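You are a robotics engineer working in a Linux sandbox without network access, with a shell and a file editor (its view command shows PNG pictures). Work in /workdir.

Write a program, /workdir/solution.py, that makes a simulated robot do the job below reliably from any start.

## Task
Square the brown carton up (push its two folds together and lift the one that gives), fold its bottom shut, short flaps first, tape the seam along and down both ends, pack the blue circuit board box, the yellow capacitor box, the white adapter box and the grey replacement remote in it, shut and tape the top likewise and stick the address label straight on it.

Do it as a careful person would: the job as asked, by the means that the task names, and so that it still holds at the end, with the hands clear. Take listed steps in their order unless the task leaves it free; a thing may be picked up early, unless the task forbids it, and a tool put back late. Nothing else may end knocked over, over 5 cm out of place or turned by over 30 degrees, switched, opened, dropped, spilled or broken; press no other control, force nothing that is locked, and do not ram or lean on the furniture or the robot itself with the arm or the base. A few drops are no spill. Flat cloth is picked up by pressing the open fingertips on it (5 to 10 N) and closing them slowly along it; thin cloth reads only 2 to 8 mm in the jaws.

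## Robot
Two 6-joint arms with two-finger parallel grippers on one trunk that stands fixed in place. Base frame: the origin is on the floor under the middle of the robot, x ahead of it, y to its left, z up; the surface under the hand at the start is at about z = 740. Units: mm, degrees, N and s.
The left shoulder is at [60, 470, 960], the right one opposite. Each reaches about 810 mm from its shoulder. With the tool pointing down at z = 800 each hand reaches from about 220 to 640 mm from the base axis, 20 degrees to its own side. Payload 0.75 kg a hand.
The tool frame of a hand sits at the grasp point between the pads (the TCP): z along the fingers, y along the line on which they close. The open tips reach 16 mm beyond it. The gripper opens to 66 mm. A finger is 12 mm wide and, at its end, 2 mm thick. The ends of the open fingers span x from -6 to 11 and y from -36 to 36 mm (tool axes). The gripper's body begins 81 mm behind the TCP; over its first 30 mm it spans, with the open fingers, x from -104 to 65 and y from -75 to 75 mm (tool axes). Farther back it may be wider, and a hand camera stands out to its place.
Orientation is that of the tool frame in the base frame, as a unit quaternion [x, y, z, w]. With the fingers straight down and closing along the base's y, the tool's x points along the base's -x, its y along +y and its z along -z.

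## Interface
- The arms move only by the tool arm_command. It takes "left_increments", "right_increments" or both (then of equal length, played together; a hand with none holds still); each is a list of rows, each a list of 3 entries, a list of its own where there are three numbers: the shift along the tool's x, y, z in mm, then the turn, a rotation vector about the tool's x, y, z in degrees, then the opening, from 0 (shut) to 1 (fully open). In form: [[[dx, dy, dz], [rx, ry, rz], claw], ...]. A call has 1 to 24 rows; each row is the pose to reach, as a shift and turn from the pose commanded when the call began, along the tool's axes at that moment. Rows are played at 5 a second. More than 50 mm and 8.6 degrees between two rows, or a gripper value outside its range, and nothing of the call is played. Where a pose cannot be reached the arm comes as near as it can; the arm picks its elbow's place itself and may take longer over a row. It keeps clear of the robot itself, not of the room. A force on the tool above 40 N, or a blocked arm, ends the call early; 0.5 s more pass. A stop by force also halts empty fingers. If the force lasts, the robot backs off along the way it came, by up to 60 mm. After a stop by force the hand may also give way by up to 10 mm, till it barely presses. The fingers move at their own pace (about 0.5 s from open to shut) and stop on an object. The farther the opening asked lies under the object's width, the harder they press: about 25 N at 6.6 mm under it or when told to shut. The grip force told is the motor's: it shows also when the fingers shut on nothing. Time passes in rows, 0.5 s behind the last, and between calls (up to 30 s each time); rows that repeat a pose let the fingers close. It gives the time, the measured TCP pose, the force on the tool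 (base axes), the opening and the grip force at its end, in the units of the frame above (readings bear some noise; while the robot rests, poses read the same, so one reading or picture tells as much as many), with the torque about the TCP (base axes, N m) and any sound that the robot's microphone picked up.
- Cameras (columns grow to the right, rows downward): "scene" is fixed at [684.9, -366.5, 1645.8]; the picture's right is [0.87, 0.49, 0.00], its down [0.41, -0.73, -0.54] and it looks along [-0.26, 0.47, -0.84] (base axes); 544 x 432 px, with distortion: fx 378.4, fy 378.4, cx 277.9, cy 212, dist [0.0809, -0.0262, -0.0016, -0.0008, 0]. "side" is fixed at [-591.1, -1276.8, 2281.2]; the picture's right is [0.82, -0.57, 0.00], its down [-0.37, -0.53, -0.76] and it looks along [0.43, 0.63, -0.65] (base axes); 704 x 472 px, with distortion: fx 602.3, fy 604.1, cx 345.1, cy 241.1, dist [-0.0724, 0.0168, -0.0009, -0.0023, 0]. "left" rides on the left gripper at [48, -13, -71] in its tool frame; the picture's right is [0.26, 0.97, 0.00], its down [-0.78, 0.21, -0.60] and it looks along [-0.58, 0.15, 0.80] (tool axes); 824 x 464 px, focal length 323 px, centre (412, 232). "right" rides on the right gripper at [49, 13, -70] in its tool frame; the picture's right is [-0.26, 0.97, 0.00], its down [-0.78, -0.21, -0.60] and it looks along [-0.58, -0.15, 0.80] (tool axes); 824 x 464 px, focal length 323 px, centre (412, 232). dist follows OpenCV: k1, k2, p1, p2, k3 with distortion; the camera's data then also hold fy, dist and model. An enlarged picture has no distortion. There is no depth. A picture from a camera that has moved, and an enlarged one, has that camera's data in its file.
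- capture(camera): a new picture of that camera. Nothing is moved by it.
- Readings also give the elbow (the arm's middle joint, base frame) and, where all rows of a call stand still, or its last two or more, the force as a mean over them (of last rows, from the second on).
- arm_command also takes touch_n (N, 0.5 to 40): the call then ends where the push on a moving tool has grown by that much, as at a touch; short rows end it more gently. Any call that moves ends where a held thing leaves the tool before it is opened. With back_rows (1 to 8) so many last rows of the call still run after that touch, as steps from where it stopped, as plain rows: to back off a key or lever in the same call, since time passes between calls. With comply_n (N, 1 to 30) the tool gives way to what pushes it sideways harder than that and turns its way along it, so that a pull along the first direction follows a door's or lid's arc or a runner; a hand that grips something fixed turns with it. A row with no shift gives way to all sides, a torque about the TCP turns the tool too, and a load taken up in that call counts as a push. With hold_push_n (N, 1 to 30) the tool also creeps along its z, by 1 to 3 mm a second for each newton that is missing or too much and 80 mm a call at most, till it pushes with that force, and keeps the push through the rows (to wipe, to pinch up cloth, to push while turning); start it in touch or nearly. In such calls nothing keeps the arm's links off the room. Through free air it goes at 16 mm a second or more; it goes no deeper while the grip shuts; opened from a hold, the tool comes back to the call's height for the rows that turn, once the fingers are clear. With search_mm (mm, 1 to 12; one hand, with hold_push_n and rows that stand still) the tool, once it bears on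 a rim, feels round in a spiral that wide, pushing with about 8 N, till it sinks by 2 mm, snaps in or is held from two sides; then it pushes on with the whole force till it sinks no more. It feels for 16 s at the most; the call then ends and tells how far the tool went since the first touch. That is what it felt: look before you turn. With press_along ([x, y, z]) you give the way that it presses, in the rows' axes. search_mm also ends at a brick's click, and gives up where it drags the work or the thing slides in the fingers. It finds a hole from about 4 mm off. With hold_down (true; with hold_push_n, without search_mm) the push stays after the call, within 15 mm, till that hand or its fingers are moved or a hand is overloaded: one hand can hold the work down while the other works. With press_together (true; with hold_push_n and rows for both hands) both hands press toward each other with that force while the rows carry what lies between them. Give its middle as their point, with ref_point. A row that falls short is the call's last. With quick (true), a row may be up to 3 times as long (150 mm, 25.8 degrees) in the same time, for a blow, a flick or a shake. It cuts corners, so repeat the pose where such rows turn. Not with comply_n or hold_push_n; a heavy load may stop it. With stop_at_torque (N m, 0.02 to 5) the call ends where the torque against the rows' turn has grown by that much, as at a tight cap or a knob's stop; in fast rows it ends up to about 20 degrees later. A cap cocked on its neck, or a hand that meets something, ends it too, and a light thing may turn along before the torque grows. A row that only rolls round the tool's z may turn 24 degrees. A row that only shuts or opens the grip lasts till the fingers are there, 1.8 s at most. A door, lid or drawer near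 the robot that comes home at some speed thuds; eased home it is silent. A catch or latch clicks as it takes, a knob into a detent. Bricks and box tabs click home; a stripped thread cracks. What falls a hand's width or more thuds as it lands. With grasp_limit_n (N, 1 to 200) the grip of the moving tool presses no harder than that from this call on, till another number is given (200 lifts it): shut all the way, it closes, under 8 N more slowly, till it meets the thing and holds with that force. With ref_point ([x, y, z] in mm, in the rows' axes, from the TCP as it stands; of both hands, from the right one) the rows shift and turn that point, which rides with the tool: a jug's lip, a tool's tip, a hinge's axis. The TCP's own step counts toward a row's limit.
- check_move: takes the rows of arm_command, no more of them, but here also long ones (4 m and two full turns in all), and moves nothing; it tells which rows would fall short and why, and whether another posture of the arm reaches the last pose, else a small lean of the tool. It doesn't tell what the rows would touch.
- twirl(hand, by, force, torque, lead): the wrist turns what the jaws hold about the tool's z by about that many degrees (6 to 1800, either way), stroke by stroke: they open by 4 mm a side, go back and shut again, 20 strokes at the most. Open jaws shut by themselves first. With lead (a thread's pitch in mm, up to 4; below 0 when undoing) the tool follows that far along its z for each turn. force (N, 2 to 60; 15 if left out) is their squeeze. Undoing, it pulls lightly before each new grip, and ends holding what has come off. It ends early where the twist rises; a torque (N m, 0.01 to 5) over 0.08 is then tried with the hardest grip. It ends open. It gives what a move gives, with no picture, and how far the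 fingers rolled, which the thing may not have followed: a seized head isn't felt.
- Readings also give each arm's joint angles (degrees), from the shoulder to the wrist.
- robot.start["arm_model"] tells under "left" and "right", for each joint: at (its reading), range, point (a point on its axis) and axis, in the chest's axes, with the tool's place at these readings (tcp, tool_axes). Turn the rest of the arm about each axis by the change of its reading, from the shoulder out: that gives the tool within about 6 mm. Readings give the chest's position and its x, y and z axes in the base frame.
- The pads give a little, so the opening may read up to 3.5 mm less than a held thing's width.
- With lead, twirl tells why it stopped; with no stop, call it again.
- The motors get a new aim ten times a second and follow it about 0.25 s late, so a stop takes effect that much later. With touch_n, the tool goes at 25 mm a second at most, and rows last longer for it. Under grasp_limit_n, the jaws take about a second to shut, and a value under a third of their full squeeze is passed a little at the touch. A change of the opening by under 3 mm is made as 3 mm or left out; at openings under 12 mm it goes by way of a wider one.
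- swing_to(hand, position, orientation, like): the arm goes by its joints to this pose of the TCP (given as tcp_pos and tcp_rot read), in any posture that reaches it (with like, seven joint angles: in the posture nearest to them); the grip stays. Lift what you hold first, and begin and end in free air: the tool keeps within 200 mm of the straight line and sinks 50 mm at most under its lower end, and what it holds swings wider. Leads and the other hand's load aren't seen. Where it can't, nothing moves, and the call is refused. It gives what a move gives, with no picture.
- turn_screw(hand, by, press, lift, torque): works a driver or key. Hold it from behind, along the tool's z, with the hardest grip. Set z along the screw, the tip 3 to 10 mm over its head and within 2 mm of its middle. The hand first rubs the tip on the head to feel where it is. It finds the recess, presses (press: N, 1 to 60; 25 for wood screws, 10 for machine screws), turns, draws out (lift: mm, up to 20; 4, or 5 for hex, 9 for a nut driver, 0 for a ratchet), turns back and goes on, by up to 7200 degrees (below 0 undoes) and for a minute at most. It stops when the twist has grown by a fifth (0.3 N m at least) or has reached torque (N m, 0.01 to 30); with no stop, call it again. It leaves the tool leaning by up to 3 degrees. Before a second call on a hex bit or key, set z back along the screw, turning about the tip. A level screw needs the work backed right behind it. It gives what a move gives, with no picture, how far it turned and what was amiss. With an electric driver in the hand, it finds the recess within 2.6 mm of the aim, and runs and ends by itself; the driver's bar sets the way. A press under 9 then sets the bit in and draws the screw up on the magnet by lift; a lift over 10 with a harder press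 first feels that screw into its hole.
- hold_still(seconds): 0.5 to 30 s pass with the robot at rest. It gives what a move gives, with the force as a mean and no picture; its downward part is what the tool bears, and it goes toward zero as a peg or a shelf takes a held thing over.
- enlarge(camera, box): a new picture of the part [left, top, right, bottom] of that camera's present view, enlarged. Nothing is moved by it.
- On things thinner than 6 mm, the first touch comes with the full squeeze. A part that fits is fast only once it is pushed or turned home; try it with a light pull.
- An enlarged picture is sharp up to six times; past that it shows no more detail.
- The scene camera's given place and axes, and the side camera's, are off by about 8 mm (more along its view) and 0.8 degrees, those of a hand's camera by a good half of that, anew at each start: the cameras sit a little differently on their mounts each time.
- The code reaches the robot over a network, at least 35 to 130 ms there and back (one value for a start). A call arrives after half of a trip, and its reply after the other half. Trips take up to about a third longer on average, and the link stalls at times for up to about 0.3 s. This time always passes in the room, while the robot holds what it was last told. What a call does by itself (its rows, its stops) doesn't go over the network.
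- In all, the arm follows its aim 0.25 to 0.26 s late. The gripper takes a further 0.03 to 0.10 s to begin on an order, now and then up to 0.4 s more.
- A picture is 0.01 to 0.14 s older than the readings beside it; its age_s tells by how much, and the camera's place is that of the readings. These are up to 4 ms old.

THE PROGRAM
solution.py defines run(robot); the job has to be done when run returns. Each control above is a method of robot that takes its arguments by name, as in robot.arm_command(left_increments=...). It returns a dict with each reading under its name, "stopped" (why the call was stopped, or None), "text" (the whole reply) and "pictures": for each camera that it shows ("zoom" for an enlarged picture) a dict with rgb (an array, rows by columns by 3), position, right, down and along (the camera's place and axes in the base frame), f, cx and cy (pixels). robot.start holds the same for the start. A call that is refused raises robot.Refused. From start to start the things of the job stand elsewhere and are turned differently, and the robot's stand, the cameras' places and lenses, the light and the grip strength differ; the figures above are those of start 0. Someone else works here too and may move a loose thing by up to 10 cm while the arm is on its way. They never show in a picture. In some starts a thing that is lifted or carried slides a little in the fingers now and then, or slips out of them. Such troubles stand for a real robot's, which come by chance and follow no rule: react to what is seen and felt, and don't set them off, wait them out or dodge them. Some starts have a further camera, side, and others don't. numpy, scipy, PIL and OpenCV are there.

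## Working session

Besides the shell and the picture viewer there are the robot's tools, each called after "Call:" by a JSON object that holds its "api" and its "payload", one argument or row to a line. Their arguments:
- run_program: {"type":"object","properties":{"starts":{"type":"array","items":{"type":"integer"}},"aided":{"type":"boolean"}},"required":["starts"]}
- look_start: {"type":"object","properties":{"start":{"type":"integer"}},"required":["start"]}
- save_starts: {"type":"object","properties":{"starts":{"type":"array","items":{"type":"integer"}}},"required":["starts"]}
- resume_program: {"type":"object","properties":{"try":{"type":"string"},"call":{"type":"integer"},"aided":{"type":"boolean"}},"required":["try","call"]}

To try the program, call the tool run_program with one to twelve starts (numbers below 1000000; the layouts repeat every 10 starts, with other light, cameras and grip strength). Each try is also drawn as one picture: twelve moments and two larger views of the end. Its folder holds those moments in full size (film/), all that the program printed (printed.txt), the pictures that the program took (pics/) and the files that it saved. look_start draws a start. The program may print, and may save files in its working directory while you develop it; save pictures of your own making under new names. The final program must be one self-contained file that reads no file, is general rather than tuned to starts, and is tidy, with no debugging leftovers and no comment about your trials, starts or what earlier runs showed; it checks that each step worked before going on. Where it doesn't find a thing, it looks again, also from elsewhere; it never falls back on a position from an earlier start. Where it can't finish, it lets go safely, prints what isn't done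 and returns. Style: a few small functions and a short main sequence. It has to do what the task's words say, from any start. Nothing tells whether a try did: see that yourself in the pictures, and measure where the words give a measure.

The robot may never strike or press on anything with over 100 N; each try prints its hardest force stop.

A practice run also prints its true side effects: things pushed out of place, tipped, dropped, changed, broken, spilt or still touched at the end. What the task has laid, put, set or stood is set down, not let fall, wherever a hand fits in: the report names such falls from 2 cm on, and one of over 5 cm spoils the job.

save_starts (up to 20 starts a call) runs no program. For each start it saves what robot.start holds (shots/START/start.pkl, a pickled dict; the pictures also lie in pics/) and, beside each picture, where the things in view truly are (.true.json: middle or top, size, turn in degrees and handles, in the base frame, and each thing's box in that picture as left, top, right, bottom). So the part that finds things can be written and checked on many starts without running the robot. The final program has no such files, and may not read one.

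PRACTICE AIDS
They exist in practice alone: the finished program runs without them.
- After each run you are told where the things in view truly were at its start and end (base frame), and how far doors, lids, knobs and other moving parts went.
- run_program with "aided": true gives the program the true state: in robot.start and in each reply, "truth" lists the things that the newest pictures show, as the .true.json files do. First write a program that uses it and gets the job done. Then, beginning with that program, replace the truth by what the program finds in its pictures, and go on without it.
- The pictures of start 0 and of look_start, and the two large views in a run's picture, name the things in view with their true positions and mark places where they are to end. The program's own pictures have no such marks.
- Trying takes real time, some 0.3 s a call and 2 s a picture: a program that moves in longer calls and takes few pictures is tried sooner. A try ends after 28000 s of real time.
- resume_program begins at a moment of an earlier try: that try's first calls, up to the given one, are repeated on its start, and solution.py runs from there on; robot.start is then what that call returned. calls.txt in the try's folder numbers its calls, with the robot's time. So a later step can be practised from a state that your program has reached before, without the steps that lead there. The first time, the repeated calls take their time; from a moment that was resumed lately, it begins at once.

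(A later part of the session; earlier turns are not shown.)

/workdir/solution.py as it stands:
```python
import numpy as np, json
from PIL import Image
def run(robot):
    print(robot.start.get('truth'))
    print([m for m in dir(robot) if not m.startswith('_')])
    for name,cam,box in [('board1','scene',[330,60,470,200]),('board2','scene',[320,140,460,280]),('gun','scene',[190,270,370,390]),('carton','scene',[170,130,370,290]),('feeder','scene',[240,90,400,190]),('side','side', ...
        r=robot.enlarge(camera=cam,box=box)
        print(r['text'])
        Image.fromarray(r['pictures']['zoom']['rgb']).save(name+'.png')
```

Call:
{"api": "run_program", "payload": {
  "starts": [9],
  "aided": true
}}

```text
start 9: the program ran to its end; ended at 2 s after 6 calls; force stops 0; side effects: none; picture: runs/002_start9/film.png
truly, at the start (base frame, mm): brown carton middle [502.0, 215.0, 742.0], turned -90.0 degrees; blue circuit board box middle [363.0, 502.0, 753.0], turned -114.0 degrees; brown carton inside top [457.0, 215.0, 818.0], turned -90.0 degrees; yellow capacitor box middle [492.0, 550.0, 755.0], turned -37.0 degrees; white adapter box middle [484.0, 421.0, 757.0], turned -75.0 degrees; grey replacement remote middle [468.0, -314.0, 749.0], turned 9.0 degrees; address label middle [672.0, 475.0, 815.0], turned -90.0 degrees; brown carton back bottom flap middle [413.0, 65.0, 751.0], turned to 0.0 degrees (shut 90.0, open 0.0); brown carton right bottom flap middle [417.0, 30.0, 744.0], turned to -0.0 degrees (shut 90.0, open 0.0); brown carton back wall middle [502.0, 65.0, 751.0], turned to 178.0 degrees (shut 90.0, open 0.0); brown carton right wall middle [502.0, 30.0, 744.0], turned to 2.0 degrees (shut 90.0, open 0.0); brown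 carton front bottom flap middle [413.0, 215.0, 742.0], turned to 0.0 degrees (shut 90.0, open 0.0); brown carton left bottom flap middle [417.0, 250.0, 748.0], turned to 0.0 degrees (shut 90.0, open 0.0); red tape gun middle [511.0, -140.0, 769.0], turned 0.0 degrees; brown carton back top flap middle [591.0, 65.0, 751.0], turned to 0.0 degrees (shut 90.0, open 0.0); brown carton left wall middle [502.0, 250.0, 748.0], turned to 2.0 degrees (shut 90.0, open 0.0)
truly, at the end (base frame, mm): brown carton middle [502.0, 215.0, 742.0], turned -90.0 degrees; blue circuit board box middle [363.0, 502.0, 753.0], turned -114.0 degrees; brown carton inside top [457.0, 215.0, 818.0], turned -90.0 degrees; yellow capacitor box middle [492.0, 550.0, 755.0], turned -37.0 degrees; white adapter box middle [484.0, 421.0, 757.0], turned -75.0 degrees; grey replacement remote middle [468.0, -314.0, 749.0], turned 9.0 degrees; address label middle [672.0, 475.0, 815.0], turned -90.0 degrees; brown carton back bottom flap middle [413.0, 65.0, 751.0], turned to 0.0 degrees (shut 90.0, open 0.0); brown carton right bottom flap middle [417.0, 30.0, 744.0], turned to -0.0 degrees (shut 90.0, open 0.0); brown carton back wall middle [502.0, 65.0, 751.0], turned to 178.0 degrees (shut 90.0, open 0.0); brown carton right wall middle [502.0, 30.0, 744.0], turned to 2.0 degrees (shut 90.0, open 0.0); brown carton front bottom flap middle [413.0, 215.0, 742.0], turned to 0.0 degrees (shut 90.0, open 0.0); brown carton left bottom flap middle [417.0, 250.0, 748.0], turned to 0.0 degrees (shut 90.0, open 0.0); red tape gun middle [511.0, -140.0, 769.0], turned 0.0 degrees; brown carton right top flap middle [587.0, 30.0, 744.0], turned to -0.0 degrees (shut 90.0, open 0.0); brown carton back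 top flap middle [591.0, 65.0, 751.0], turned to 0.0 degrees (shut 90.0, open 0.0)
truly, parts that move: brown carton back bottom flap turns from 90 (shut) to 0 (open) degrees: 0 at the start, 0 to 0 on the way, 0 at the end; brown carton right bottom flap turns from 90 (shut) to 0 (open) degrees: -0 at the start, -0 to -0 on the way, -0 at the end; brown carton back wall turns from 90 (shut) to 0 (open) degrees: 178 at the start, 178 to 178 on the way, 178 at the end; brown carton right wall turns from 90 (shut) to 0 (open) degrees: 2 at the start, 2 to 2 on the way, 2 at the end; brown carton front bottom flap turns from 90 (shut) to 0 (open) degrees: 0 at the start, 0 to 0 on the way, 0 at the end; brown carton left bottom flap turns from 90 (shut) to 0 (open) degrees: 0 at the start, 0 to 0 on the way, 0 at the end; brown carton back top flap turns from 90 (shut) to 0 (open) degrees: 0 at the start, 0 to 0 on the way, 0 at the end; brown carton left wall turns from 90 (shut) to 0 (open) degrees: 2 at the start, 2 to 2 on the way, 2 at the end
'yaw': -75.0, 'tilt': 0, 'foot_top_z': [740.0, 774.0]}, {'name': 'grey replacement remote', 'centre': [468.0, -314.0, 749.0], 'size': [150.0, 42.0, 19.0], 'yaw': 9.0, 'tilt': 0, 'foot_top_z': [740.0, 759.0]}, {'name': 'address label', 'centre': [672.0, 475.0, 815.0], 'size': [76.0, 114.0, 0.0], 'yaw': -90.0, 'tilt': 0, 'foot_top_z': [814.0, 816.0]}, {'name': 'brown carton back bottom flap', 'centre': [413.0, 65.0, 751.0], 'handles': [[383.0, 29.0, 751.0]], 'moves': 'turns', 'axis': [0.0, -1.0, 0.0], 'pivot': [451.0, 65.0, 751.0], 'now': 0.0, 'shut_open': [90.0, 0.0]}, {'name': 'brown carton right bottom flap', 'centre': [417.0, 30.0, 744.0], 'handles': [[387.0, 54.0, 744.0]], 'moves': 'turns', 'axis': [0.0, 1.0, -0.03], 'pivot':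 [455.0, 30.0, 744.0], 'now': -0.0, 'shut_open': [90.0, 0.0]}, {'name': 'brown carton back wall', 'centre': [502.0, 65.0, 751.0], 'moves': 'turns', 'axis': [-1.0, 0.0, 0.0], 'pivot': [502.0, -45.0, 749.0], 'now': 178.0, 'shut_open': [90.0, 0.0]}, {'name': 'brown carton right wall', 'centre': [502.0, 30.0, 744.0], 'moves': 'turns', 'axis': [-1.0, 0.0, 0.0], 'pivot': [502.0, 105.0, 743.0], 'now': 2.0, 'shut_open': [90.0, 0.0]}, {'name': 'brown carton front bottom flap', 'centre': [413.0, 215.0, 742.0], 'handles': [[383.0, 251.0, 742.0]], 'moves': 'turns', 'axis': [0.0, 1.0, 0.0], 'pivot': [451.0, 215.0, 742.0], 'now': 0.0, 'shut_open': [90.0, 0.0]}, {'name': 'brown carton left bottom flap', 'centre': [417.0, 250.0, 748.0], 'handles': [[387.0, 226.0, 749.0]], 'moves': 'turns', 'axis': [0.0, -1.0, 0.03], 'pivot': [455.0, 250.0, 748.0], 'now': 0.0, 'shut_open': [90.0, 0.0]}, {'name': 'red tape gun', 'centre': [511.0, -140.0, 769.0], 'size': [307.0, 125.0, 58.0], 'yaw': 0.0, 'tilt': 0, 'foot_top_z': [740.0, 798.0], 'handles': [[417.0, -157.0, 769.0]]}, {'name': 'brown carton back top flap', 'centre': [591.0, 65.0, 751.0], 'handles': [[621.0, 65.0, 751.0]], 'moves': 'turns', 'axis': [0.0, 1.0, 0.0], 'pivot': [553.0, 65.0, 751.0], 'now': 0.0, 'shut_open': [90.0, 0.0]}, {'name': 'brown carton left wall', 'centre': [502.0, 250.0, 748.0], 'moves': 'turns', 'axis': [-1.0, 0.0, 0.0], 'pivot': [502.0, 175.0, 749.0], 'now': 2.0, 'shut_open': [90.0, 0.0]}]
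['Refused', 'start']
3.15 times; it has an f, cx and cy of its own
3.12 times; it has an f, cx and cy of its own
3.04 times; it has an f, cx and cy of its own
2.73 times; it has an f, cx and cy of its own
3.42 times; it has an f, cx and cy of its own
1.55 times; it has an f, cx and cy of its own
```

```bash
cd /workdir; ls -R runs/002_start9 | head -60; cat runs/002_start9/calls.txt
```

```text
runs/002_start9:
board1.png
board2.png
calls.txt
carton.png
feeder.png
film
film.png
gun.png
pics
printed.txt
side.png
solution.py

runs/002_start9/film:
00_0s.png
01_0s.png
02_0s.png
03_0s.png
04_0s.png
05_0s.png
06_2s.png
07_2s.png
08_2s.png
09_2s.png
10_2s.png
11_2s.png

runs/002_start9/pics:
000_left.json
000_left.png
000_right.json
000_right.png
000_scene.json
000_scene.png
000_side.json
000_side.png
001_zoom.json
001_zoom.png
002_zoom.json
002_zoom.png
003_zoom.json
003_zoom.png
004_zoom.json
004_zoom.png
005_zoom.json
005_zoom.png
006_zoom.json
006_zoom.png
1 0.1 s enlarge
2 0.5 s enlarge
3 0.7 s enlarge
4 1.0 s enlarge
5 1.3 s enlarge
6 1.6 s enlarge
```

View /workdir/runs/002_start9/film.png

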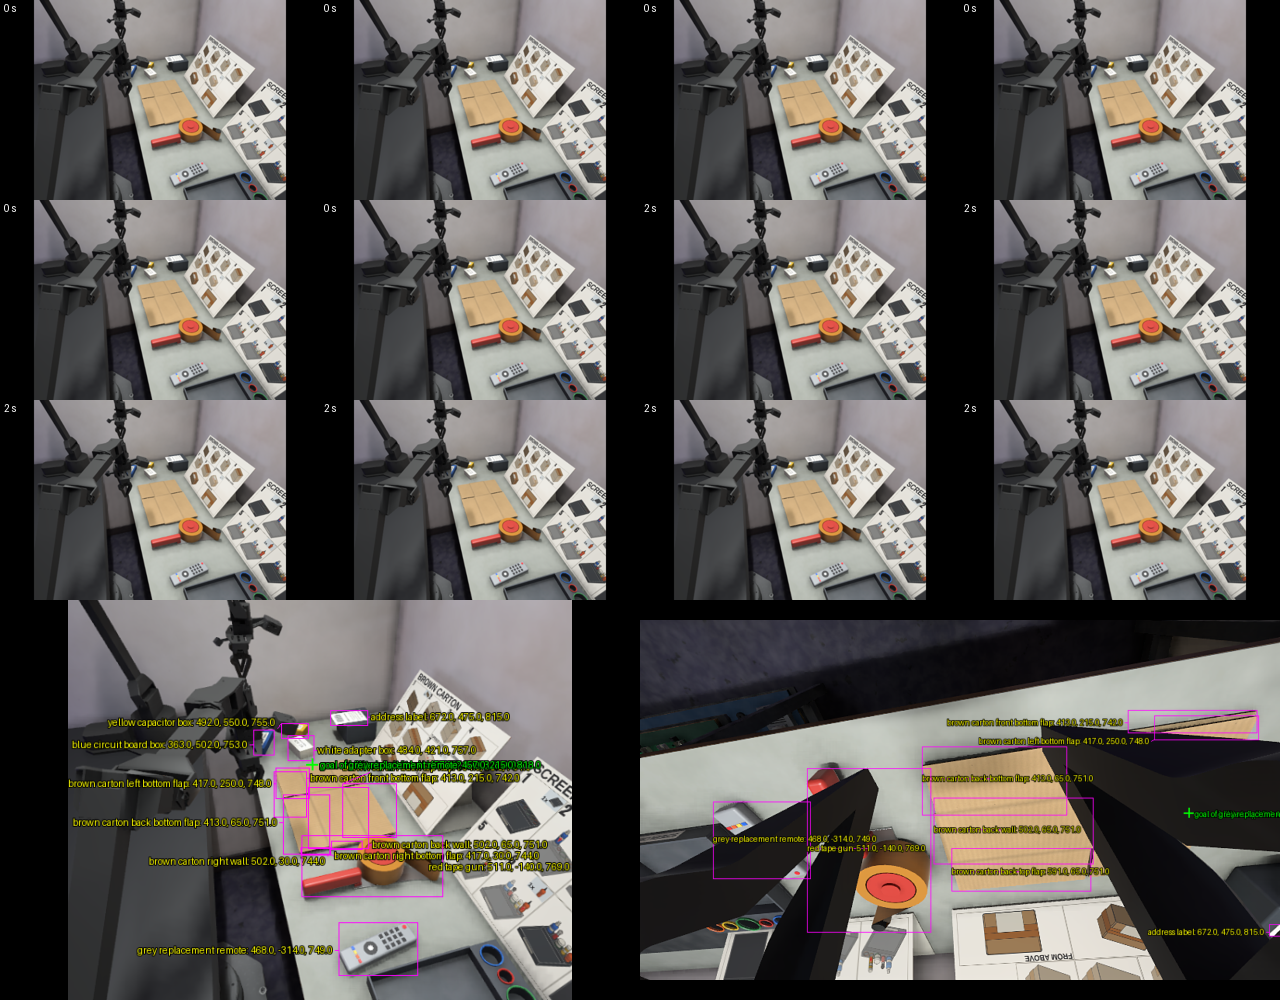

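View /workdir/runs/002_start9/board1.png

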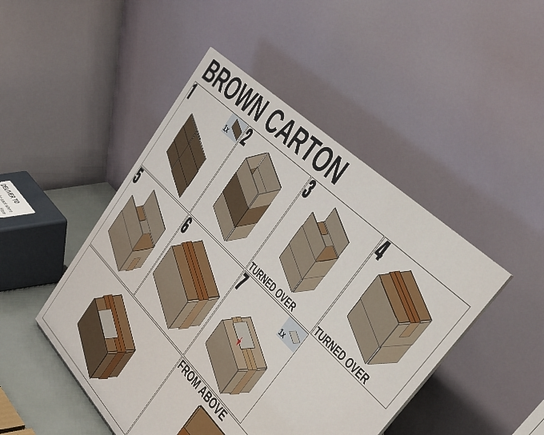

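View /workdir/runs/002_start9/board2.png

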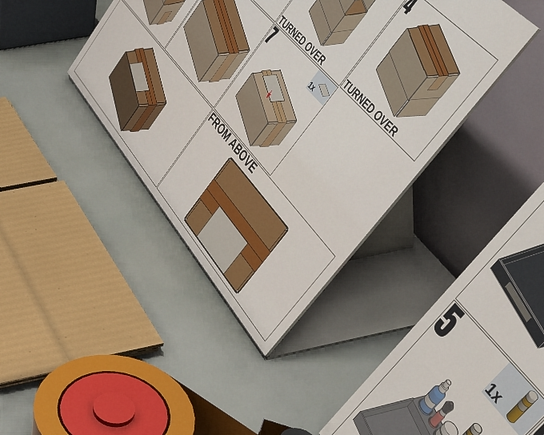

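View /workdir/runs/002_start9/gun.png

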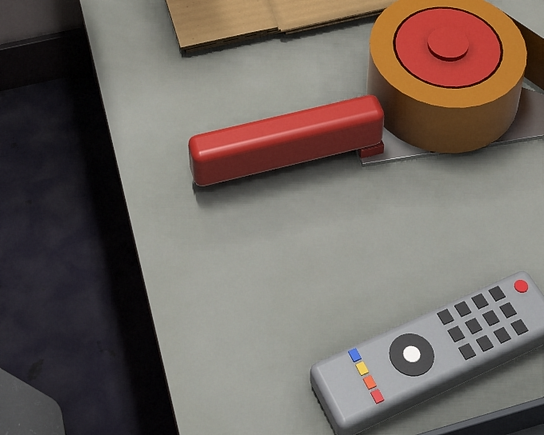

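View /workdir/runs/002_start9/carton.png

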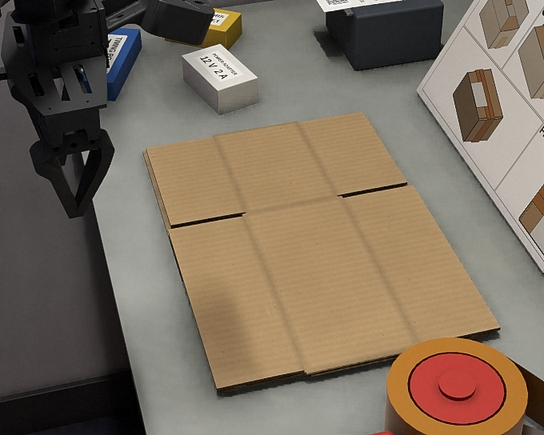

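View /workdir/runs/002_start9/feeder.png

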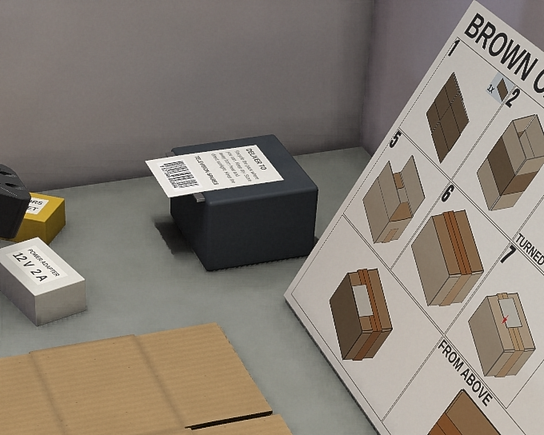

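```bash
mkdir -p /workdir/dev; cd /workdir/dev; cat > lib.py <<'EOF'
import numpy as np, json, cv2, pickle
from scipy.spatial.transform import Rotation as Rot
from PIL import Image
np.set_printoptions(precision=1, suppress=True, linewidth=200)
A = lambda *v: np.array(v if len(v) > 1 else v[0], float)
def unit(v):
    v = np.asarray(v, float); return v / np.linalg.norm(v)
def rot(axis, deg): return Rot.from_rotvec(unit(axis) * np.radians(deg)).as_matrix()
X, Y, Z = np.eye(3)
def frame(z, x=None, y=None):
    z = unit(z)
    if x is not None:
        y = unit(np.cross(z, x)); x = np.cross(y, z)
    else:
        x = unit(np.cross(y, z)); y = np.cross(z, x)
    return np.column_stack([x, y, z])
DOWN = frame(-Z, x=-X)
def rv(R): return np.degrees(Rot.from_matrix(R).as_rotvec())
def mat(v): return Rot.from_rotvec(np.radians(v)).as_matrix()
SH = {'left': A(60, 470, 960), 'right': A(60, -470, 960)}
LO = A(-175, -104, 2, -175, -105, -175); HI = A(175, 70, 178, 175, 126, 175)
UP = np.hypot(60, 300); OFF = np.degrees(np.arctan2(60, 300))
def fk(h, q):
    s = 1 if h == 'right' else -1
    R1 = rot(Z, s * q[0]); R2 = R1 @ rot(Y, q[1]); e = SH[h] + R2 @ A(60, 0, 300)
    R3 = R2 @ rot(Y, q[2]); w = e + R3 @ A(0, 0, 300)
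    R = R3 @ rot(Z, s * q[3]) @ rot(Y, q[4]) @ rot(Z, s * q[5])
    return w + R[:, 2] * 200, R, e, w
def ik(h, p, R):
    s = 1 if h == 'right' else -1
    w = p - R[:, 2] * 200 - SH[h]
    d = np.linalg.norm(w); r = np.hypot(w[0], w[1])
    if d > UP + 299.5: return []
    q1 = np.degrees(np.arctan2(w[1], w[0]))
    a = np.degrees(np.arccos((UP**2 + d*d - 300**2) / (2 * UP * d)))
    b = np.degrees(np.arccos((UP**2 + 300**2 - d*d) / (2 * UP * 300)))
    q2 = np.degrees(np.arctan2(r, w[2])) - a - OFF; q3 = 180 - b + OFF
    M = (rot(Z, q1) @ rot(Y, q2 + q3)).T @ R
    out = []
    for f in (1, -1):
        q5 = f * np.degrees(np.arccos(np.clip(M[2, 2], -1, 1)))
        q4 = np.degrees(np.arctan2(f * M[1, 2], f * M[0, 2])); q6 = np.degrees(np.arctan2(f * M[2, 1], -f * M[2, 0]))
        out.append(A(s * q1, q2, q3, s * q4, q5, s * q6))
    return out
def margin(q): return min((q - LO).min(), (HI - q).min())
class Bot:
    def __init__(s, robot):
        s.r = robot; s.last = robot.start; s.cmd = {}; s.claw = {}; s.n = 0; s.truth = {}
        for h in SH:
            s.cmd[h] = s.pose(h); s.claw[h] = min(1, s.last[h + '_width'] / 66)
        s.note(robot.start)
    def note(s, r):
        for t in r.get('truth') or []: s.truth[t['name']] = t
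    def pose(s, h): return A(s.last[h + '_tcp_pos']), Rot.from_quat(s.last[h + '_tcp_rot']).as_matrix()
    def q(s, h): return A(s.last[h + '_joint angles'])[[0, 1, 3, 4, 5, 6]]
    def path(s, h, ways, step, turn):
        p, R = s.cmd[h]; c = s.claw[h]; out = []
        for w in ways:
            p1 = p if w[0] is None else A(w[0]); R1 = R if len(w) < 2 or w[1] is None else w[1]; c = c if len(w) < 3 else w[2]
            v = rv(R.T @ R1); n = int(max(1, np.ceil(np.linalg.norm(p1 - p) / step), np.ceil(np.linalg.norm(v) / turn)))
            out += [(p + (p1 - p) * i / n, R @ mat(v * i / n), c) for i in range(1, n + 1)]
            p, R = p1, R1
        return out
    def play(s, paths, **kw):
        n = max(len(v) for v in paths.values())
        paths = {h: v + [v[-1]] * (n - len(v)) for h, v in paths.items()}
        for i in range(0, n, 24):
            args = {}
            for h, v in paths.items():
                p0, R0 = s.cmd[h]
                args[h + '_increments'] = [[(R0.T @ (p - p0)).tolist(), rv(R0.T @ R).tolist(), float(c)] for p, R, c in v[i:i + 24]]
            s.last = s.r.arm_command(**args, **kw); s.note(s.last)
            for h, v in paths.items():
                p, R, c = v[i:i + 24][-1]; s.cmd[h] = (p, R); s.claw[h] = c
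            if s.last['stopped']:
                print('STOP', s.last['stopped'])
                for h in paths: s.cmd[h] = s.pose(h)
                break
        return s.last
    def go(s, h, *ways, step=40, turn=8, **kw): return s.play({h: s.path(h, ways, step, turn)}, **kw)
    def both(s, L, R, step=40, turn=8, **kw):
        return s.play({'left': s.path('left', L, step, turn), 'right': s.path('right', R, step, turn)}, **kw)
    def show(s, tag, *hs):
        for h in hs or SH:
            p, R = s.pose(h); c, C = s.cmd[h]
            print(f"{tag} t={s.last['time_s']} {h} p={p} err={p - c} rerr={rv(R @ C.T)} F={A(s.last[h + '_force'])} w={s.last[h + '_width']} g={s.last[h + '_gripper_force']} q={s.q(h)}")
    def snap(s, name, cam='scene', box=None):
        r = s.r.capture(camera=cam) if box is None else s.r.enlarge(camera=cam, box=box)
        s.note(r); p = r['pictures']['zoom' if box else cam]
        Image.fromarray(p['rgb']).save(f'{s.n:02d}_{name}.png'); s.n += 1
        return p
def look_pose(h, target, along, dist, xhint):
    """tool pose whose camera looks at target"""
    sg = 1 if h == 'left' else -1
    cam = A(48, -13 * sg, -71); ca = unit(A(-0.58, 0.15 * sg, 0.80))
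    R = frame(along, x=xhint) @ frame(ca, x=X).T
    return A(target) - unit(along) * dist - R @ cam, R
EOF
cat > mk.sh <<'EOF'
#!/bin/bash
cd /workdir/dev; cat lib.py "$@" > ../solution.py; python3 -m py_compile ../solution.py
EOF
chmod +x mk.sh
cat > mont.py <<'EOF'
import sys
from PIL import Image, ImageDraw
out, cols, w = sys.argv[1], int(sys.argv[2]), int(sys.argv[3]); fs = sys.argv[4:]
ims = [Image.open(f).convert('RGB') for f in fs]
ims = [im.resize((w, int(im.height * w / im.width)), Image.LANCZOS) for im in ims]
h = max(im.height for im in ims); rows = (len(ims) + cols - 1) // cols
M = Image.new('RGB', (w * cols, h * rows)); d = ImageDraw.Draw(M)
for i, im in enumerate(ims):
    M.paste(im, (i % cols * w, i // cols * h)); d.text((i % cols * w + 3, i // cols * h + 3), fs[i].split('/')[-1], fill=(255, 255, 0))
M.save(out)
EOF
python3 - <<'EOF'
exec(open('/workdir/dev/lib.py').read())
d=pickle.load(open('/workdir/shots/0/start.pkl','rb'))
for h in SH:
    q=A(d[h+'_joint angles'])[[0,1,3,4,5,6]]
    p,R,e,w=fk(h,q); print(h,p,d[h+'_tcp_pos'],e,d[h+'_elbow'],rv(R@Rot.from_quat(d[h+'_tcp_rot']).as_matrix().T), ik(h,p,R))
EOF
cat > e1.py <<'EOF'
def run(robot):
    b = Bot(robot); b.show('start')
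    r = b.both([(A(450, 330, 1000), rot(Y,-25)@DOWN)], [(A(420, -170, 930), DOWN)])
    print(r['text']); print(list(r), list(r['pictures'])); b.show('m1')
    b.snap('l', 'left'); b.snap('r', 'right')
    r=b.both([look_pose('left',A(740,190,880),A(1,-0.2,-0.7),300,-Z)], [look_pose('right',A(600,-160,770),A(0.25,0.1,-1),230,-X)]); b.show('m2')
    b.snap('l', 'left'); b.snap('r', 'right'); b.snap('lz','left',[210,60,610,300]); b.snap('rz','right',[260,100,560,330])
    r=b.both([look_pose('left',A(640,475,810),A(1,0,-0.5),220,-Z)], [look_pose('right',A(630,-170,770),A(0.8,0.7,-0.7),220,-Z)]); b.show('m3')
    b.snap('l', 'left'); b.snap('r', 'right'); b.snap('lz','left',[260,100,560,330]); b.snap('rz','right',[260,100,560,330])
    b.snap('sz','scene',[300,240,420,340]); b.snap('s','scene'); b.snap('side','side')
EOF
./mk.sh e1.py
```

```text
left [384.5 432.5 987.9] [384.3, 432.7, 988.4] [  98.1  465.6 1263.5] [98.1, 465.8, 1263.9] [-0.   0.1  0. ] [array([  6.6,  -4.1, 108.7,   0. ,  76. ,   6.5]), array([   6.6,   -4.1,  108.7, -180. ,  -76. , -173.5])]
right [289.3  10.6 946.7] [288.9, 10.4, 947.9] [ 161.6 -256.9 1154.6] [160.9, -257.1, 1154.8] [-0.1 -0.  -0. ] [array([64.5, 39.2, 52.3,  0. , 89.5, 64.4]), array([  64.5,   39.2,   52.3, -180. ,  -89.5, -115.6])]
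```

Call:
{"api": "run_program", "payload": {
  "starts": [9],
  "aided": true
}}

```text
start 9: the program ran to its end; ended at 11 s after 16 calls; force stops 0; side effects: none; picture: runs/003_start9/film.png
truly, at the start (base frame, mm): brown carton middle [502.0, 215.0, 742.0], turned -90.0 degrees; blue circuit board box middle [363.0, 502.0, 753.0], turned -114.0 degrees; brown carton inside top [457.0, 215.0, 818.0], turned -90.0 degrees; yellow capacitor box middle [492.0, 550.0, 755.0], turned -37.0 degrees; white adapter box middle [484.0, 421.0, 757.0], turned -75.0 degrees; grey replacement remote middle [468.0, -314.0, 749.0], turned 9.0 degrees; address label middle [672.0, 475.0, 815.0], turned -90.0 degrees; brown carton back bottom flap middle [413.0, 65.0, 751.0], turned to 0.0 degrees (shut 90.0, open 0.0); brown carton right bottom flap middle [417.0, 30.0, 744.0], turned to -0.0 degrees (shut 90.0, open 0.0); brown carton back wall middle [502.0, 65.0, 751.0], turned to 178.0 degrees (shut 90.0, open 0.0); brown carton right wall middle [502.0, 30.0, 744.0], turned to 2.0 degrees (shut 90.0, open 0.0); brown carton front bottom flap middle [413.0, 215.0, 742.0], turned to 0.0 degrees (shut 90.0, open 0.0); brown carton left bottom flap middle [417.0, 250.0, 748.0], turned to 0.0 degrees (shut 90.0, open 0.0); red tape gun middle [511.0, -140.0, 769.0], turned 0.0 degrees; brown carton back top flap middle [591.0, 65.0, 751.0], turned to 0.0 degrees (shut 90.0, open 0.0); brown carton left wall middle [502.0, 250.0, 748.0], turned to 2.0 degrees (shut 90.0, open 0.0)
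truly, at the end (base frame, mm): brown carton middle [502.0, 215.0, 742.0], turned -90.0 degrees; blue circuit board box middle [363.0, 502.0, 753.0], turned -114.0 degrees; brown carton inside top [457.0, 215.0, 818.0], turned -90.0 degrees; yellow capacitor box middle [492.0, 550.0, 755.0], turned -37.0 degrees; white adapter box middle [484.0, 421.0, 757.0], turned -75.0 degrees; grey replacement remote middle [468.0, -314.0, 749.0], turned 9.0 degrees; address label middle [672.0, 475.0, 815.0], turned -90.0 degrees; red tape gun middle [511.0, -140.0, 769.0], turned 0.0 degrees; label feeder middle [698.0, 475.0, 777.0], turned -90.0 degrees; brown carton left wall middle [502.0, 250.0, 748.0], turned to 2.0 degrees (shut 90.0, open 0.0); screen care caddy middle [552.0, -465.0, 755.0], turned -90.0 degrees; brown carton left top flap middle [587.0, 250.0, 748.0], turned to 0.0 degrees (shut 90.0, open 0.0); brown carton left bottom flap middle [417.0, 250.0, 748.0], turned to 0.0 degrees (shut 90.0, open 0.0); red screen brush middle [368.0, -478.0, 785.0], turned -90.0 degrees; brown carton front top flap middle [591.0, 215.0, 742.0], turned to 0.0 degrees (shut 90.0, open 0.0); brown carton right wall middle [502.0, 30.0, 744.0], turned to 2.0 degrees (shut 90.0, open 0.0)
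truly, parts that move: brown carton back bottom flap turns from 90 (shut) to 0 (open) degrees: 0 at the start, 0 to 0 on the way, 0 at the end; brown carton right bottom flap turns from 90 (shut) to 0 (open) degrees: -0 at the start, -0 to -0 on the way, -0 at the end; brown carton back wall turns from 90 (shut) to 0 (open) degrees: 178 at the start, 178 to 178 on the way, 178 at the end; brown carton right wall turns from 90 (shut) to 0 (open) degrees: 2 at the start, 2 to 2 on the way, 2 at the end; brown carton front bottom flap turns from 90 (shut) to 0 (open) degrees: 0 at the start, 0 to 0 on the way, 0 at the end; brown carton left bottom flap turns from 90 (shut) to 0 (open) degrees: 0 at the start, 0 to 0 on the way, 0 at the end; brown carton back top flap turns from 90 (shut) to 0 (open) degrees: 0 at the start, 0 to 0 on the way, 0 at the end; brown carton left wall turns from 90 (shut) to 0 (open) degrees: 2 at the start, 2 to 2 on the way, 2 at the end
start t=0.0 left p=[ 329.   394.7 1039.8] err=[0. 0. 0.] rerr=[0. 0. 0.] F=[ 0.1 -0.4  0.4] w=66.0 g=0.1 q=[ 15.6 -14.6 109.6   0.   85.5  15.5]
start t=0.0 right p=[288.3  20.4 947.6] err=[0. 0. 0.] rerr=[0. 0. 0.] F=[0.2 0.7 0.2] w=66.0 g=0.0 q=[65.  41.7 47.6  0.  91.5 64.9]
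time_s: 1.9
left_tcp_pos: [446.9, 330.3, 999.5]
left_tcp_rot: [0.0, 0.977, 0.001, 0.212]
left_force: [-5.2, 2.6, -1.2]
left_ft_torque: [0.04, 0.16, 0.07]
left_width: 66.0
left_gripper_force: 0.1
left_joint angles: [24.7, -2.6, 0.0, 108.3, -12.7, 52.5, 30.5]
left_elbow: [101.8, 451.0, 1261.9]
right_tcp_pos: [420.1, -168.3, 919.3]
right_tcp_rot: [-0.001, 1.0, -0.006, -0.012]
right_force: [7.9, 6.8, 0.3]
right_ft_torque: [-0.13, 0.1, -0.01]
right_width: 66.0
right_gripper_force: 0.0
right_joint angles: [39.8, 26.5, 0.0, 79.7, 0.4, 75.4, 39.6]
right_elbow: [203.9, -350.1, 1202.1]
left joints allow a turn about the tool's z of: [200.0, -140.0]
right joints allow a turn about the tool's z of: [130.0, -210.0]
chest position: [-0.1, -0.1, 960.0]
chest axes: [[1.0, 0.0, 0.0], [0.0, 1.0, 0.0], [0.0, 0.0, 1.0]]
['stopped', 'text', 'time_s', 'left_tcp_pos', 'left_tcp_rot', 'left_force', 'left_ft_torque', 'left_width', 'left_gripper_force', 'left_joint angles', 'left_elbow', 'right_tcp_pos', 'right_tcp_rot', 'right_force', 'right_ft_torque', 'right_width', 'right_gripper_force', 'right_joint angles', 'right_elbow', "left joints allow a turn about the tool's z of", "right joints allow a turn about the tool's z of", 'chest position', 'chest axes', 'truth', 'pictures'] []
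m1 t=1.9 left p=[446.9 330.3 999.5] err=[-3.1  0.3 -0.5] rerr=[0.1 0.5 0. ] F=[-5.2  2.6 -1.2] w=66.0 g=0.1 q=[ 24.7  -2.6 108.3 -12.7  52.5  30.5]
m1 t=1.9 right p=[ 420.1 -168.3  919.3] err=[  0.1   1.7 -10.7] rerr=[-0.7  1.4  0.1] F=[7.9 6.8 0.3] w=66.0 g=0.0 q=[39.8 26.5 79.7  0.4 75.4 39.6]
m2 t=4.3 left p=[562.8 222.8 996.5] err=[-3.1 -1.7 -1.9] rerr=[0.3 0.2 0. ] F=[-9.9  3.3 -2.6] w=66.0 g=0.2 q=[24.1 26.7 67.2  6.4 64.9  9.2]
m2 t=4.3 right p=[ 533.2 -170.6  914.3] err=[-29.5   2.9   6.5] rerr=[-2.4 -4.4  0.3] F=[-8.  -3.9 -0.5] w=66.0 g=0.1 q=[ 25.4  62.3  17.7  21.  108.8  31.1]
m3 t=8.2 left p=[519.3 471.3 863.6] err=[-0.2 -3.4 -3.5] rerr=[-0.1  0.6 -0.5] F=[4.3 0.7 0.7] w=66.0 g=0.0 q=[ -6.1  16.4 113.6  31.2  27.3 -34.2]
m3 t=8.2 right p=[ 517.3 -244.3  836.3] err=[-27.5  -0.2  -4.7] rerr=[-3.3 -2.5  0.2] F=[ 7.9  3.5 -2.6] w=66.0 g=0.0 q=[ 21.   30.1  93.8  20.9  40.9 -37.1]
```

```bash
cd /workdir/runs/003_start9; python3 ../../dev/mont.py /workdir/pics/m.png 2 824 00_l.png 01_r.png 02_l.png 03_r.png 04_lz.png 05_rz.png;  python3 ../../dev/mont.py /workdir/pics/m2.png 2 824 06_l.png 07_r.png 08_lz.png 09_rz.png 10_sz.png 11_s.png
```

```text
(no output)
```

View /workdir/pics/m.png

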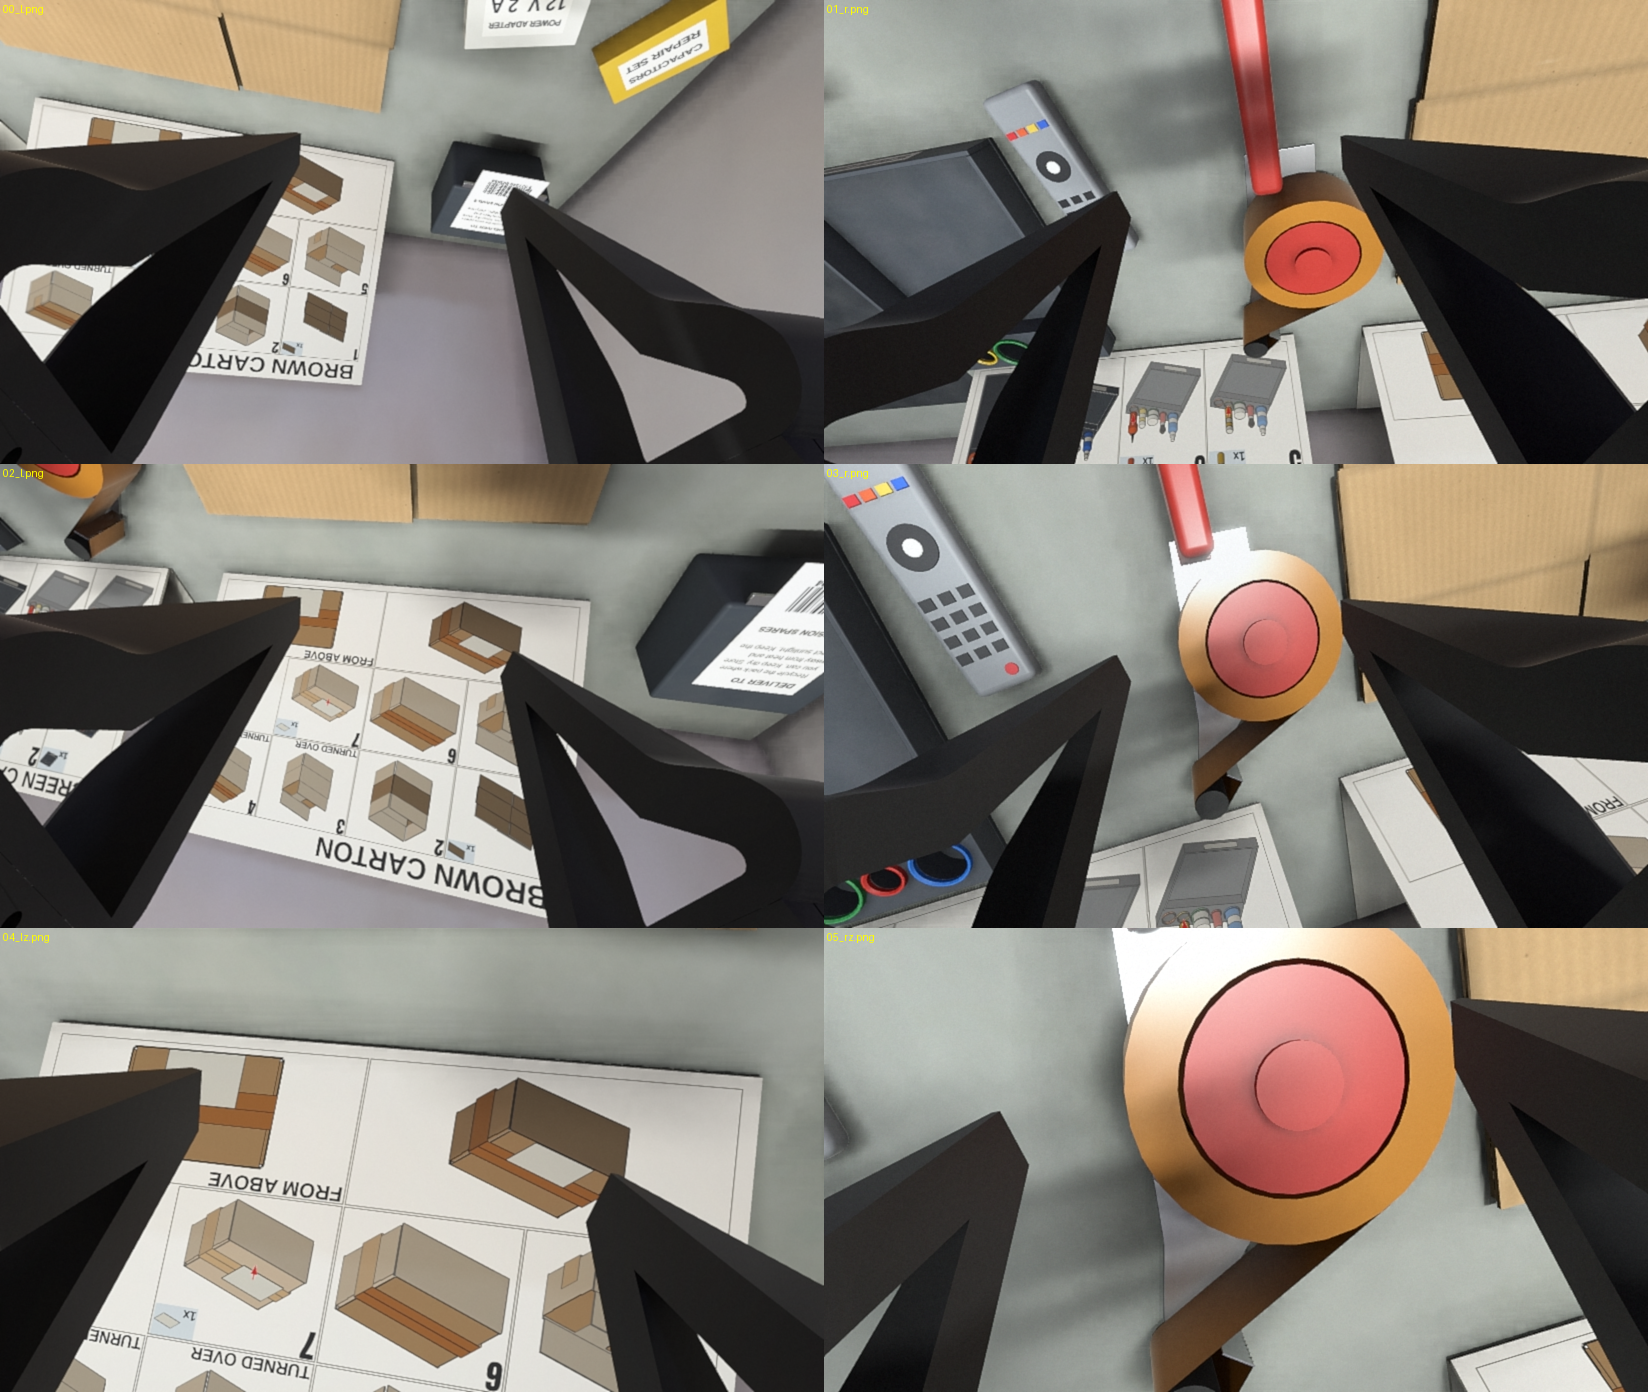

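View /workdir/pics/m2.png

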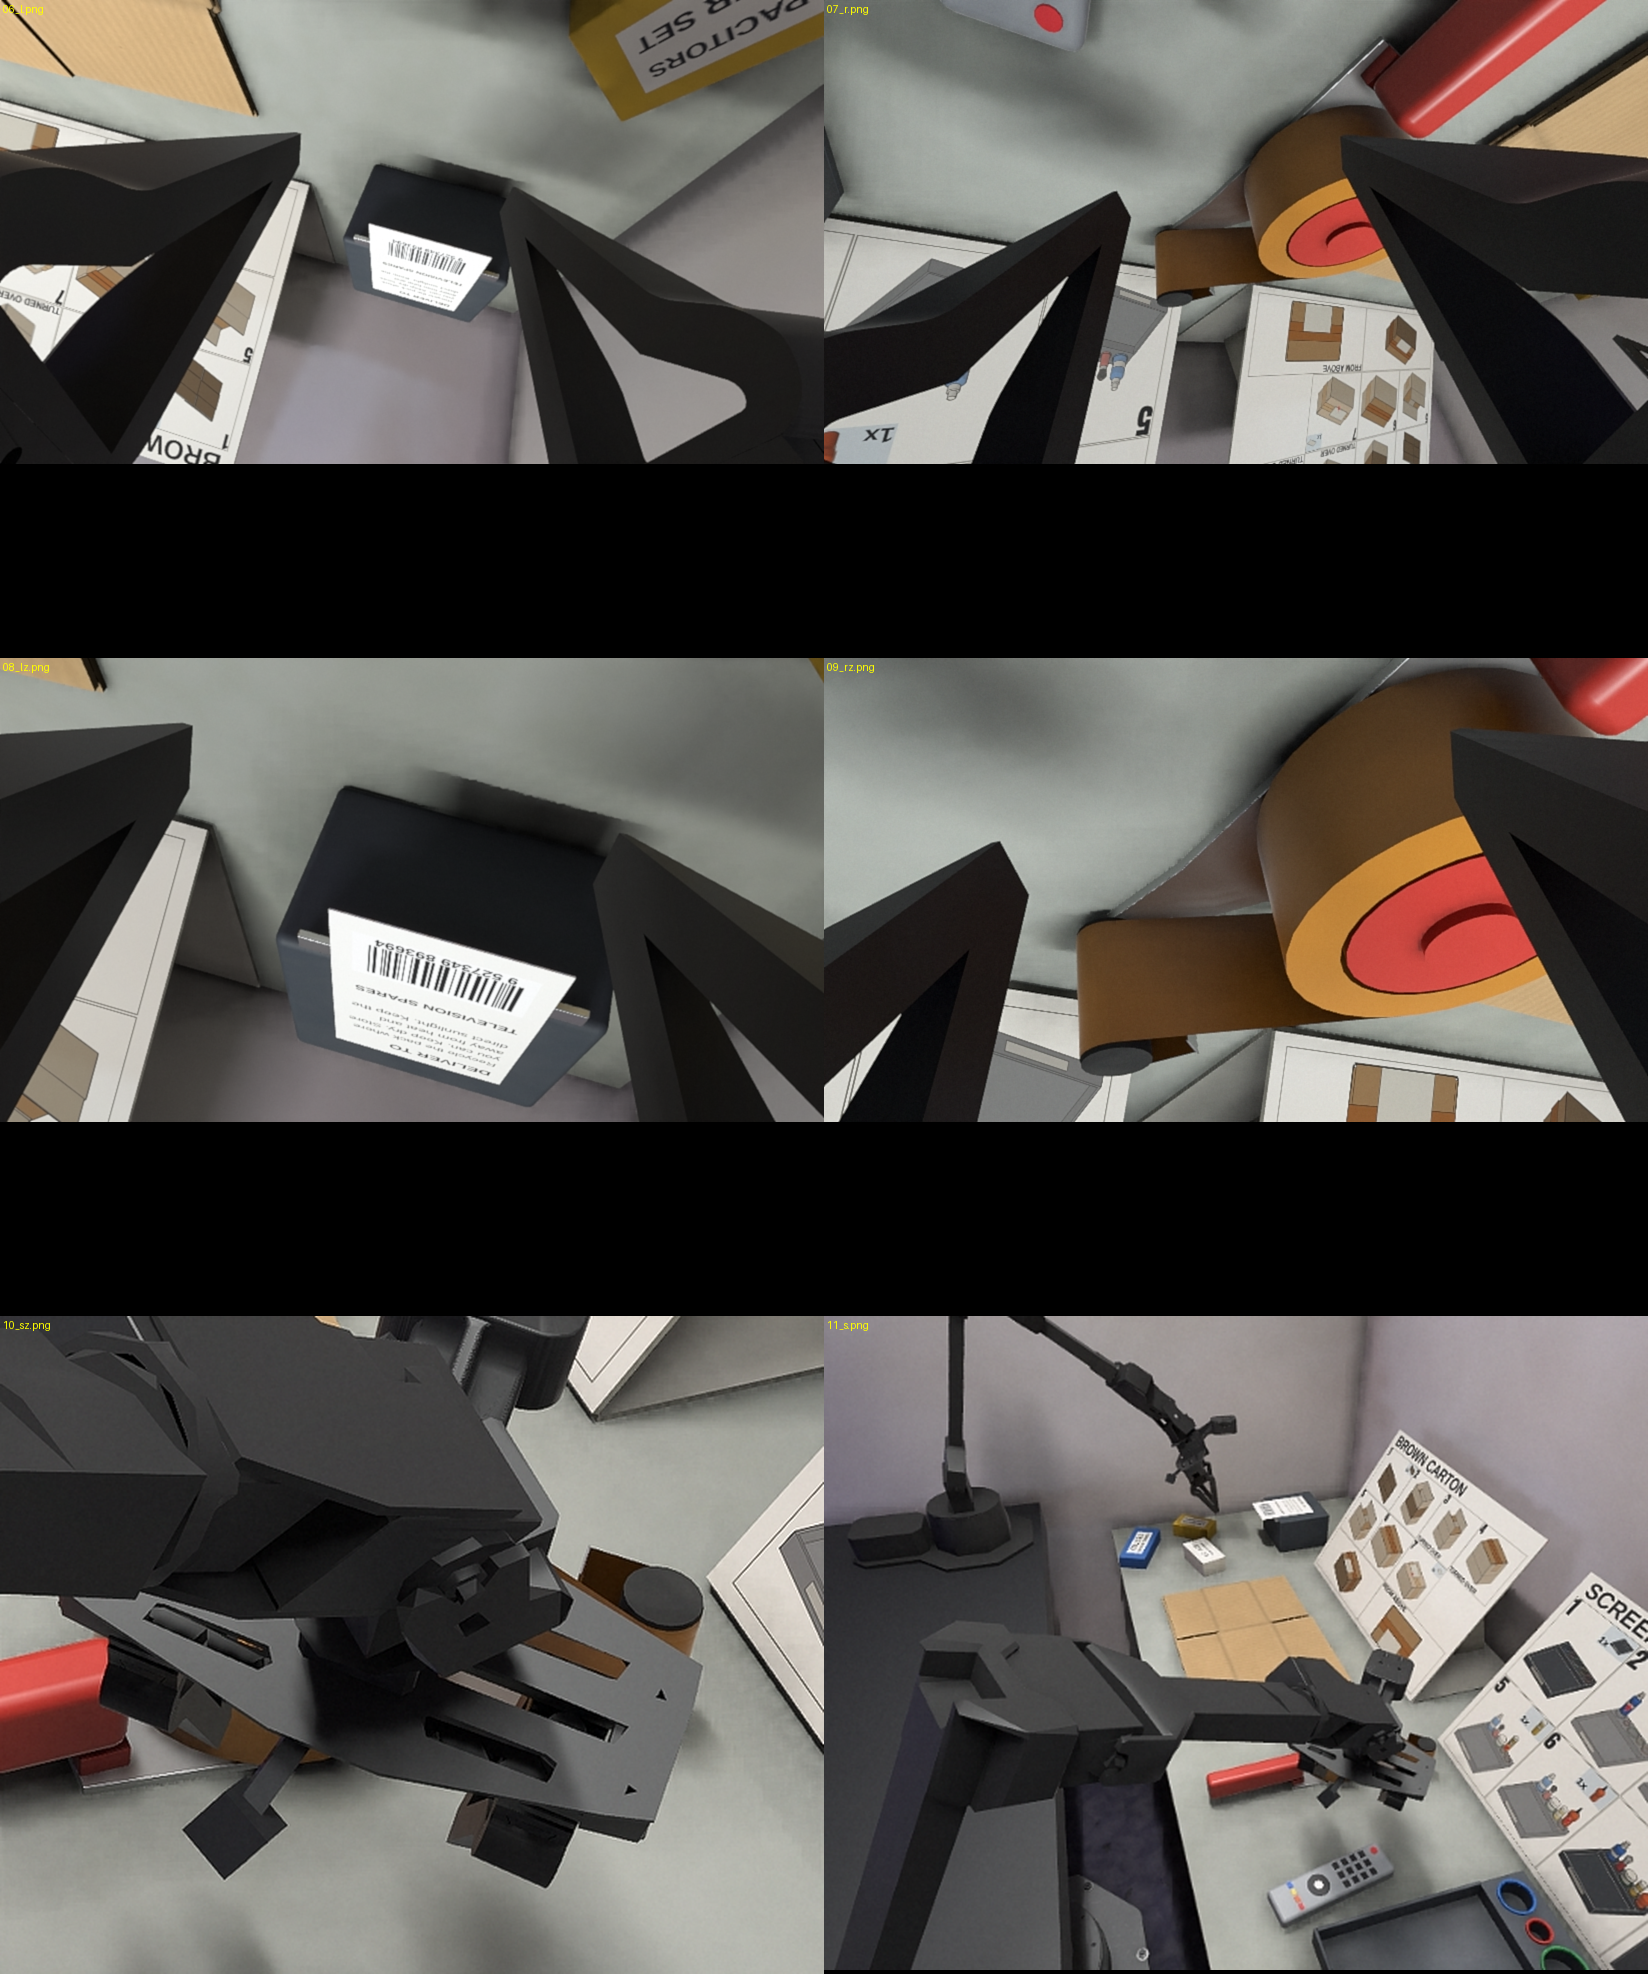

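```bash
cd /workdir/dev; python3 - <<'EOF'
s=open('lib.py').read()
s=s.replace("s.n = 0; s.truth = {}","s.n = 0; s.truth = {}; s.log = []")
s=s.replace("""            if s.last['stopped']:
""","""            s.log.append(dict(paths={h: v[i:i + 24] for h, v in paths.items()}, kw=kw, cmd=dict(s.cmd), r={k: v for k, v in s.last.items() if k not in ('pictures', 'text')}))
            if s.last['stopped']:
""")
s=s.replace("""            args = {}
            for h, v in paths.items():
""","""            args = {}
            for h, v in paths.items():
                bad = [k for k, (p, R, c) in enumerate(v[i:i + 24]) if not any(margin(q) > 0 for q in ik(h, p, R))]
                if bad: print('UNREACHABLE', h, bad, v[i + bad[0]][0])
""")
s=s.replace("""def look_pose(""","""    def done(s): pickle.dump(s.log, open('log.pkl', 'wb'))
    def st(s, tag, cams=('scene',), box=None):
        s.truth = {}
        for c in cams: s.snap(tag + '_' + c, c)
        if box: s.snap(tag + '_z', 'scene', box)
        T = s.truth; o = [tag]
        for n, t in T.items():
            if n == 'brown carton': o.append(f"C{t['centre']} y{t['yaw']} t{t['tilt']}")
        o += [''.join(w[0] for w in n.split()[2:]) + f"={t['now']:.0f}" for n, t in sorted(T.items()) if 'now' in t and 'carton' in n]
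        print(' '.join(o).replace('.0', ''))
    def settle(s, goals, n=2, tol=1.5):
        for _ in range(n):
            paths = {}
            for h, (p, R) in goals.items():
                m, M = s.pose(h); c, C = s.cmd[h]
                if np.linalg.norm(p - m) > tol: paths[h] = s.path(h, [(c + p - m, R @ M.T @ C)], 40, 8)
            if paths: s.play(paths)
    def br(s, tag, *hs):
        print(tag, ' | '.join(f"{h[0]} p={s.pose(h)[0]} e={s.pose(h)[0] - s.cmd[h][0]} F={A(s.last[h + '_force'])} w={s.last[h + '_width']}" for h in hs or SH))
def tilt(d, deg, flip=False):
    \"\"\"tool pointing down, leaning deg toward the horizontal direction d; camera side behind\"\"\"
    z = unit(d) * np.sin(np.radians(deg)) - Z * np.cos(np.radians(deg))
    return frame(z, x=(unit(d) if flip else -unit(d)) * np.cos(np.radians(deg)) + (Z if flip else -Z) * np.sin(np.radians(deg)))
def look_pose(""")
open('lib.py','w').write(s)
EOF
cat > e2.py <<'EOF'
def run(robot):
    b = Bot(robot)
    t = b.truth['brown carton']; c = A(t['centre']); c[2] = 740
    u = rot(Z, t['yaw'] + 180) @ X; v = np.cross(u, Z)
    RR = tilt(u, 25); RL = tilt(-u, 15)
    tip = A(-6, 0, 16)
    pr = c - u * 272 + Z * 3; pl = c + u * 120 + Z * 3
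    b.both([(pl + Z * 90 - RL @ tip, RL, 0.8)], [(pr + Z * 120 - RR @ tip, RR, 0.8)])
    b.both([(pl + Z * 15 - RL @ tip, RL)], [(pr + Z * 15 - RR @ tip, RR)], step=20)
    b.br('near')
    b.settle({'left': (pl + Z * 15 - RL @ tip, RL), 'right': (pr + Z * 15 - RR @ tip, RR)})
    b.br('settled'); b.st('near', ('scene', 'left', 'right'))
    for k in range(5):
        b.both([(b.cmd['left'][0] - Z * 4,)], [(b.cmd['right'][0] - Z * 4,)]); b.br('dn')
    b.st('down', ('scene', 'left', 'right'))
    b.done()
EOF
./mk.sh e2.py
```

```text
(no output)
```

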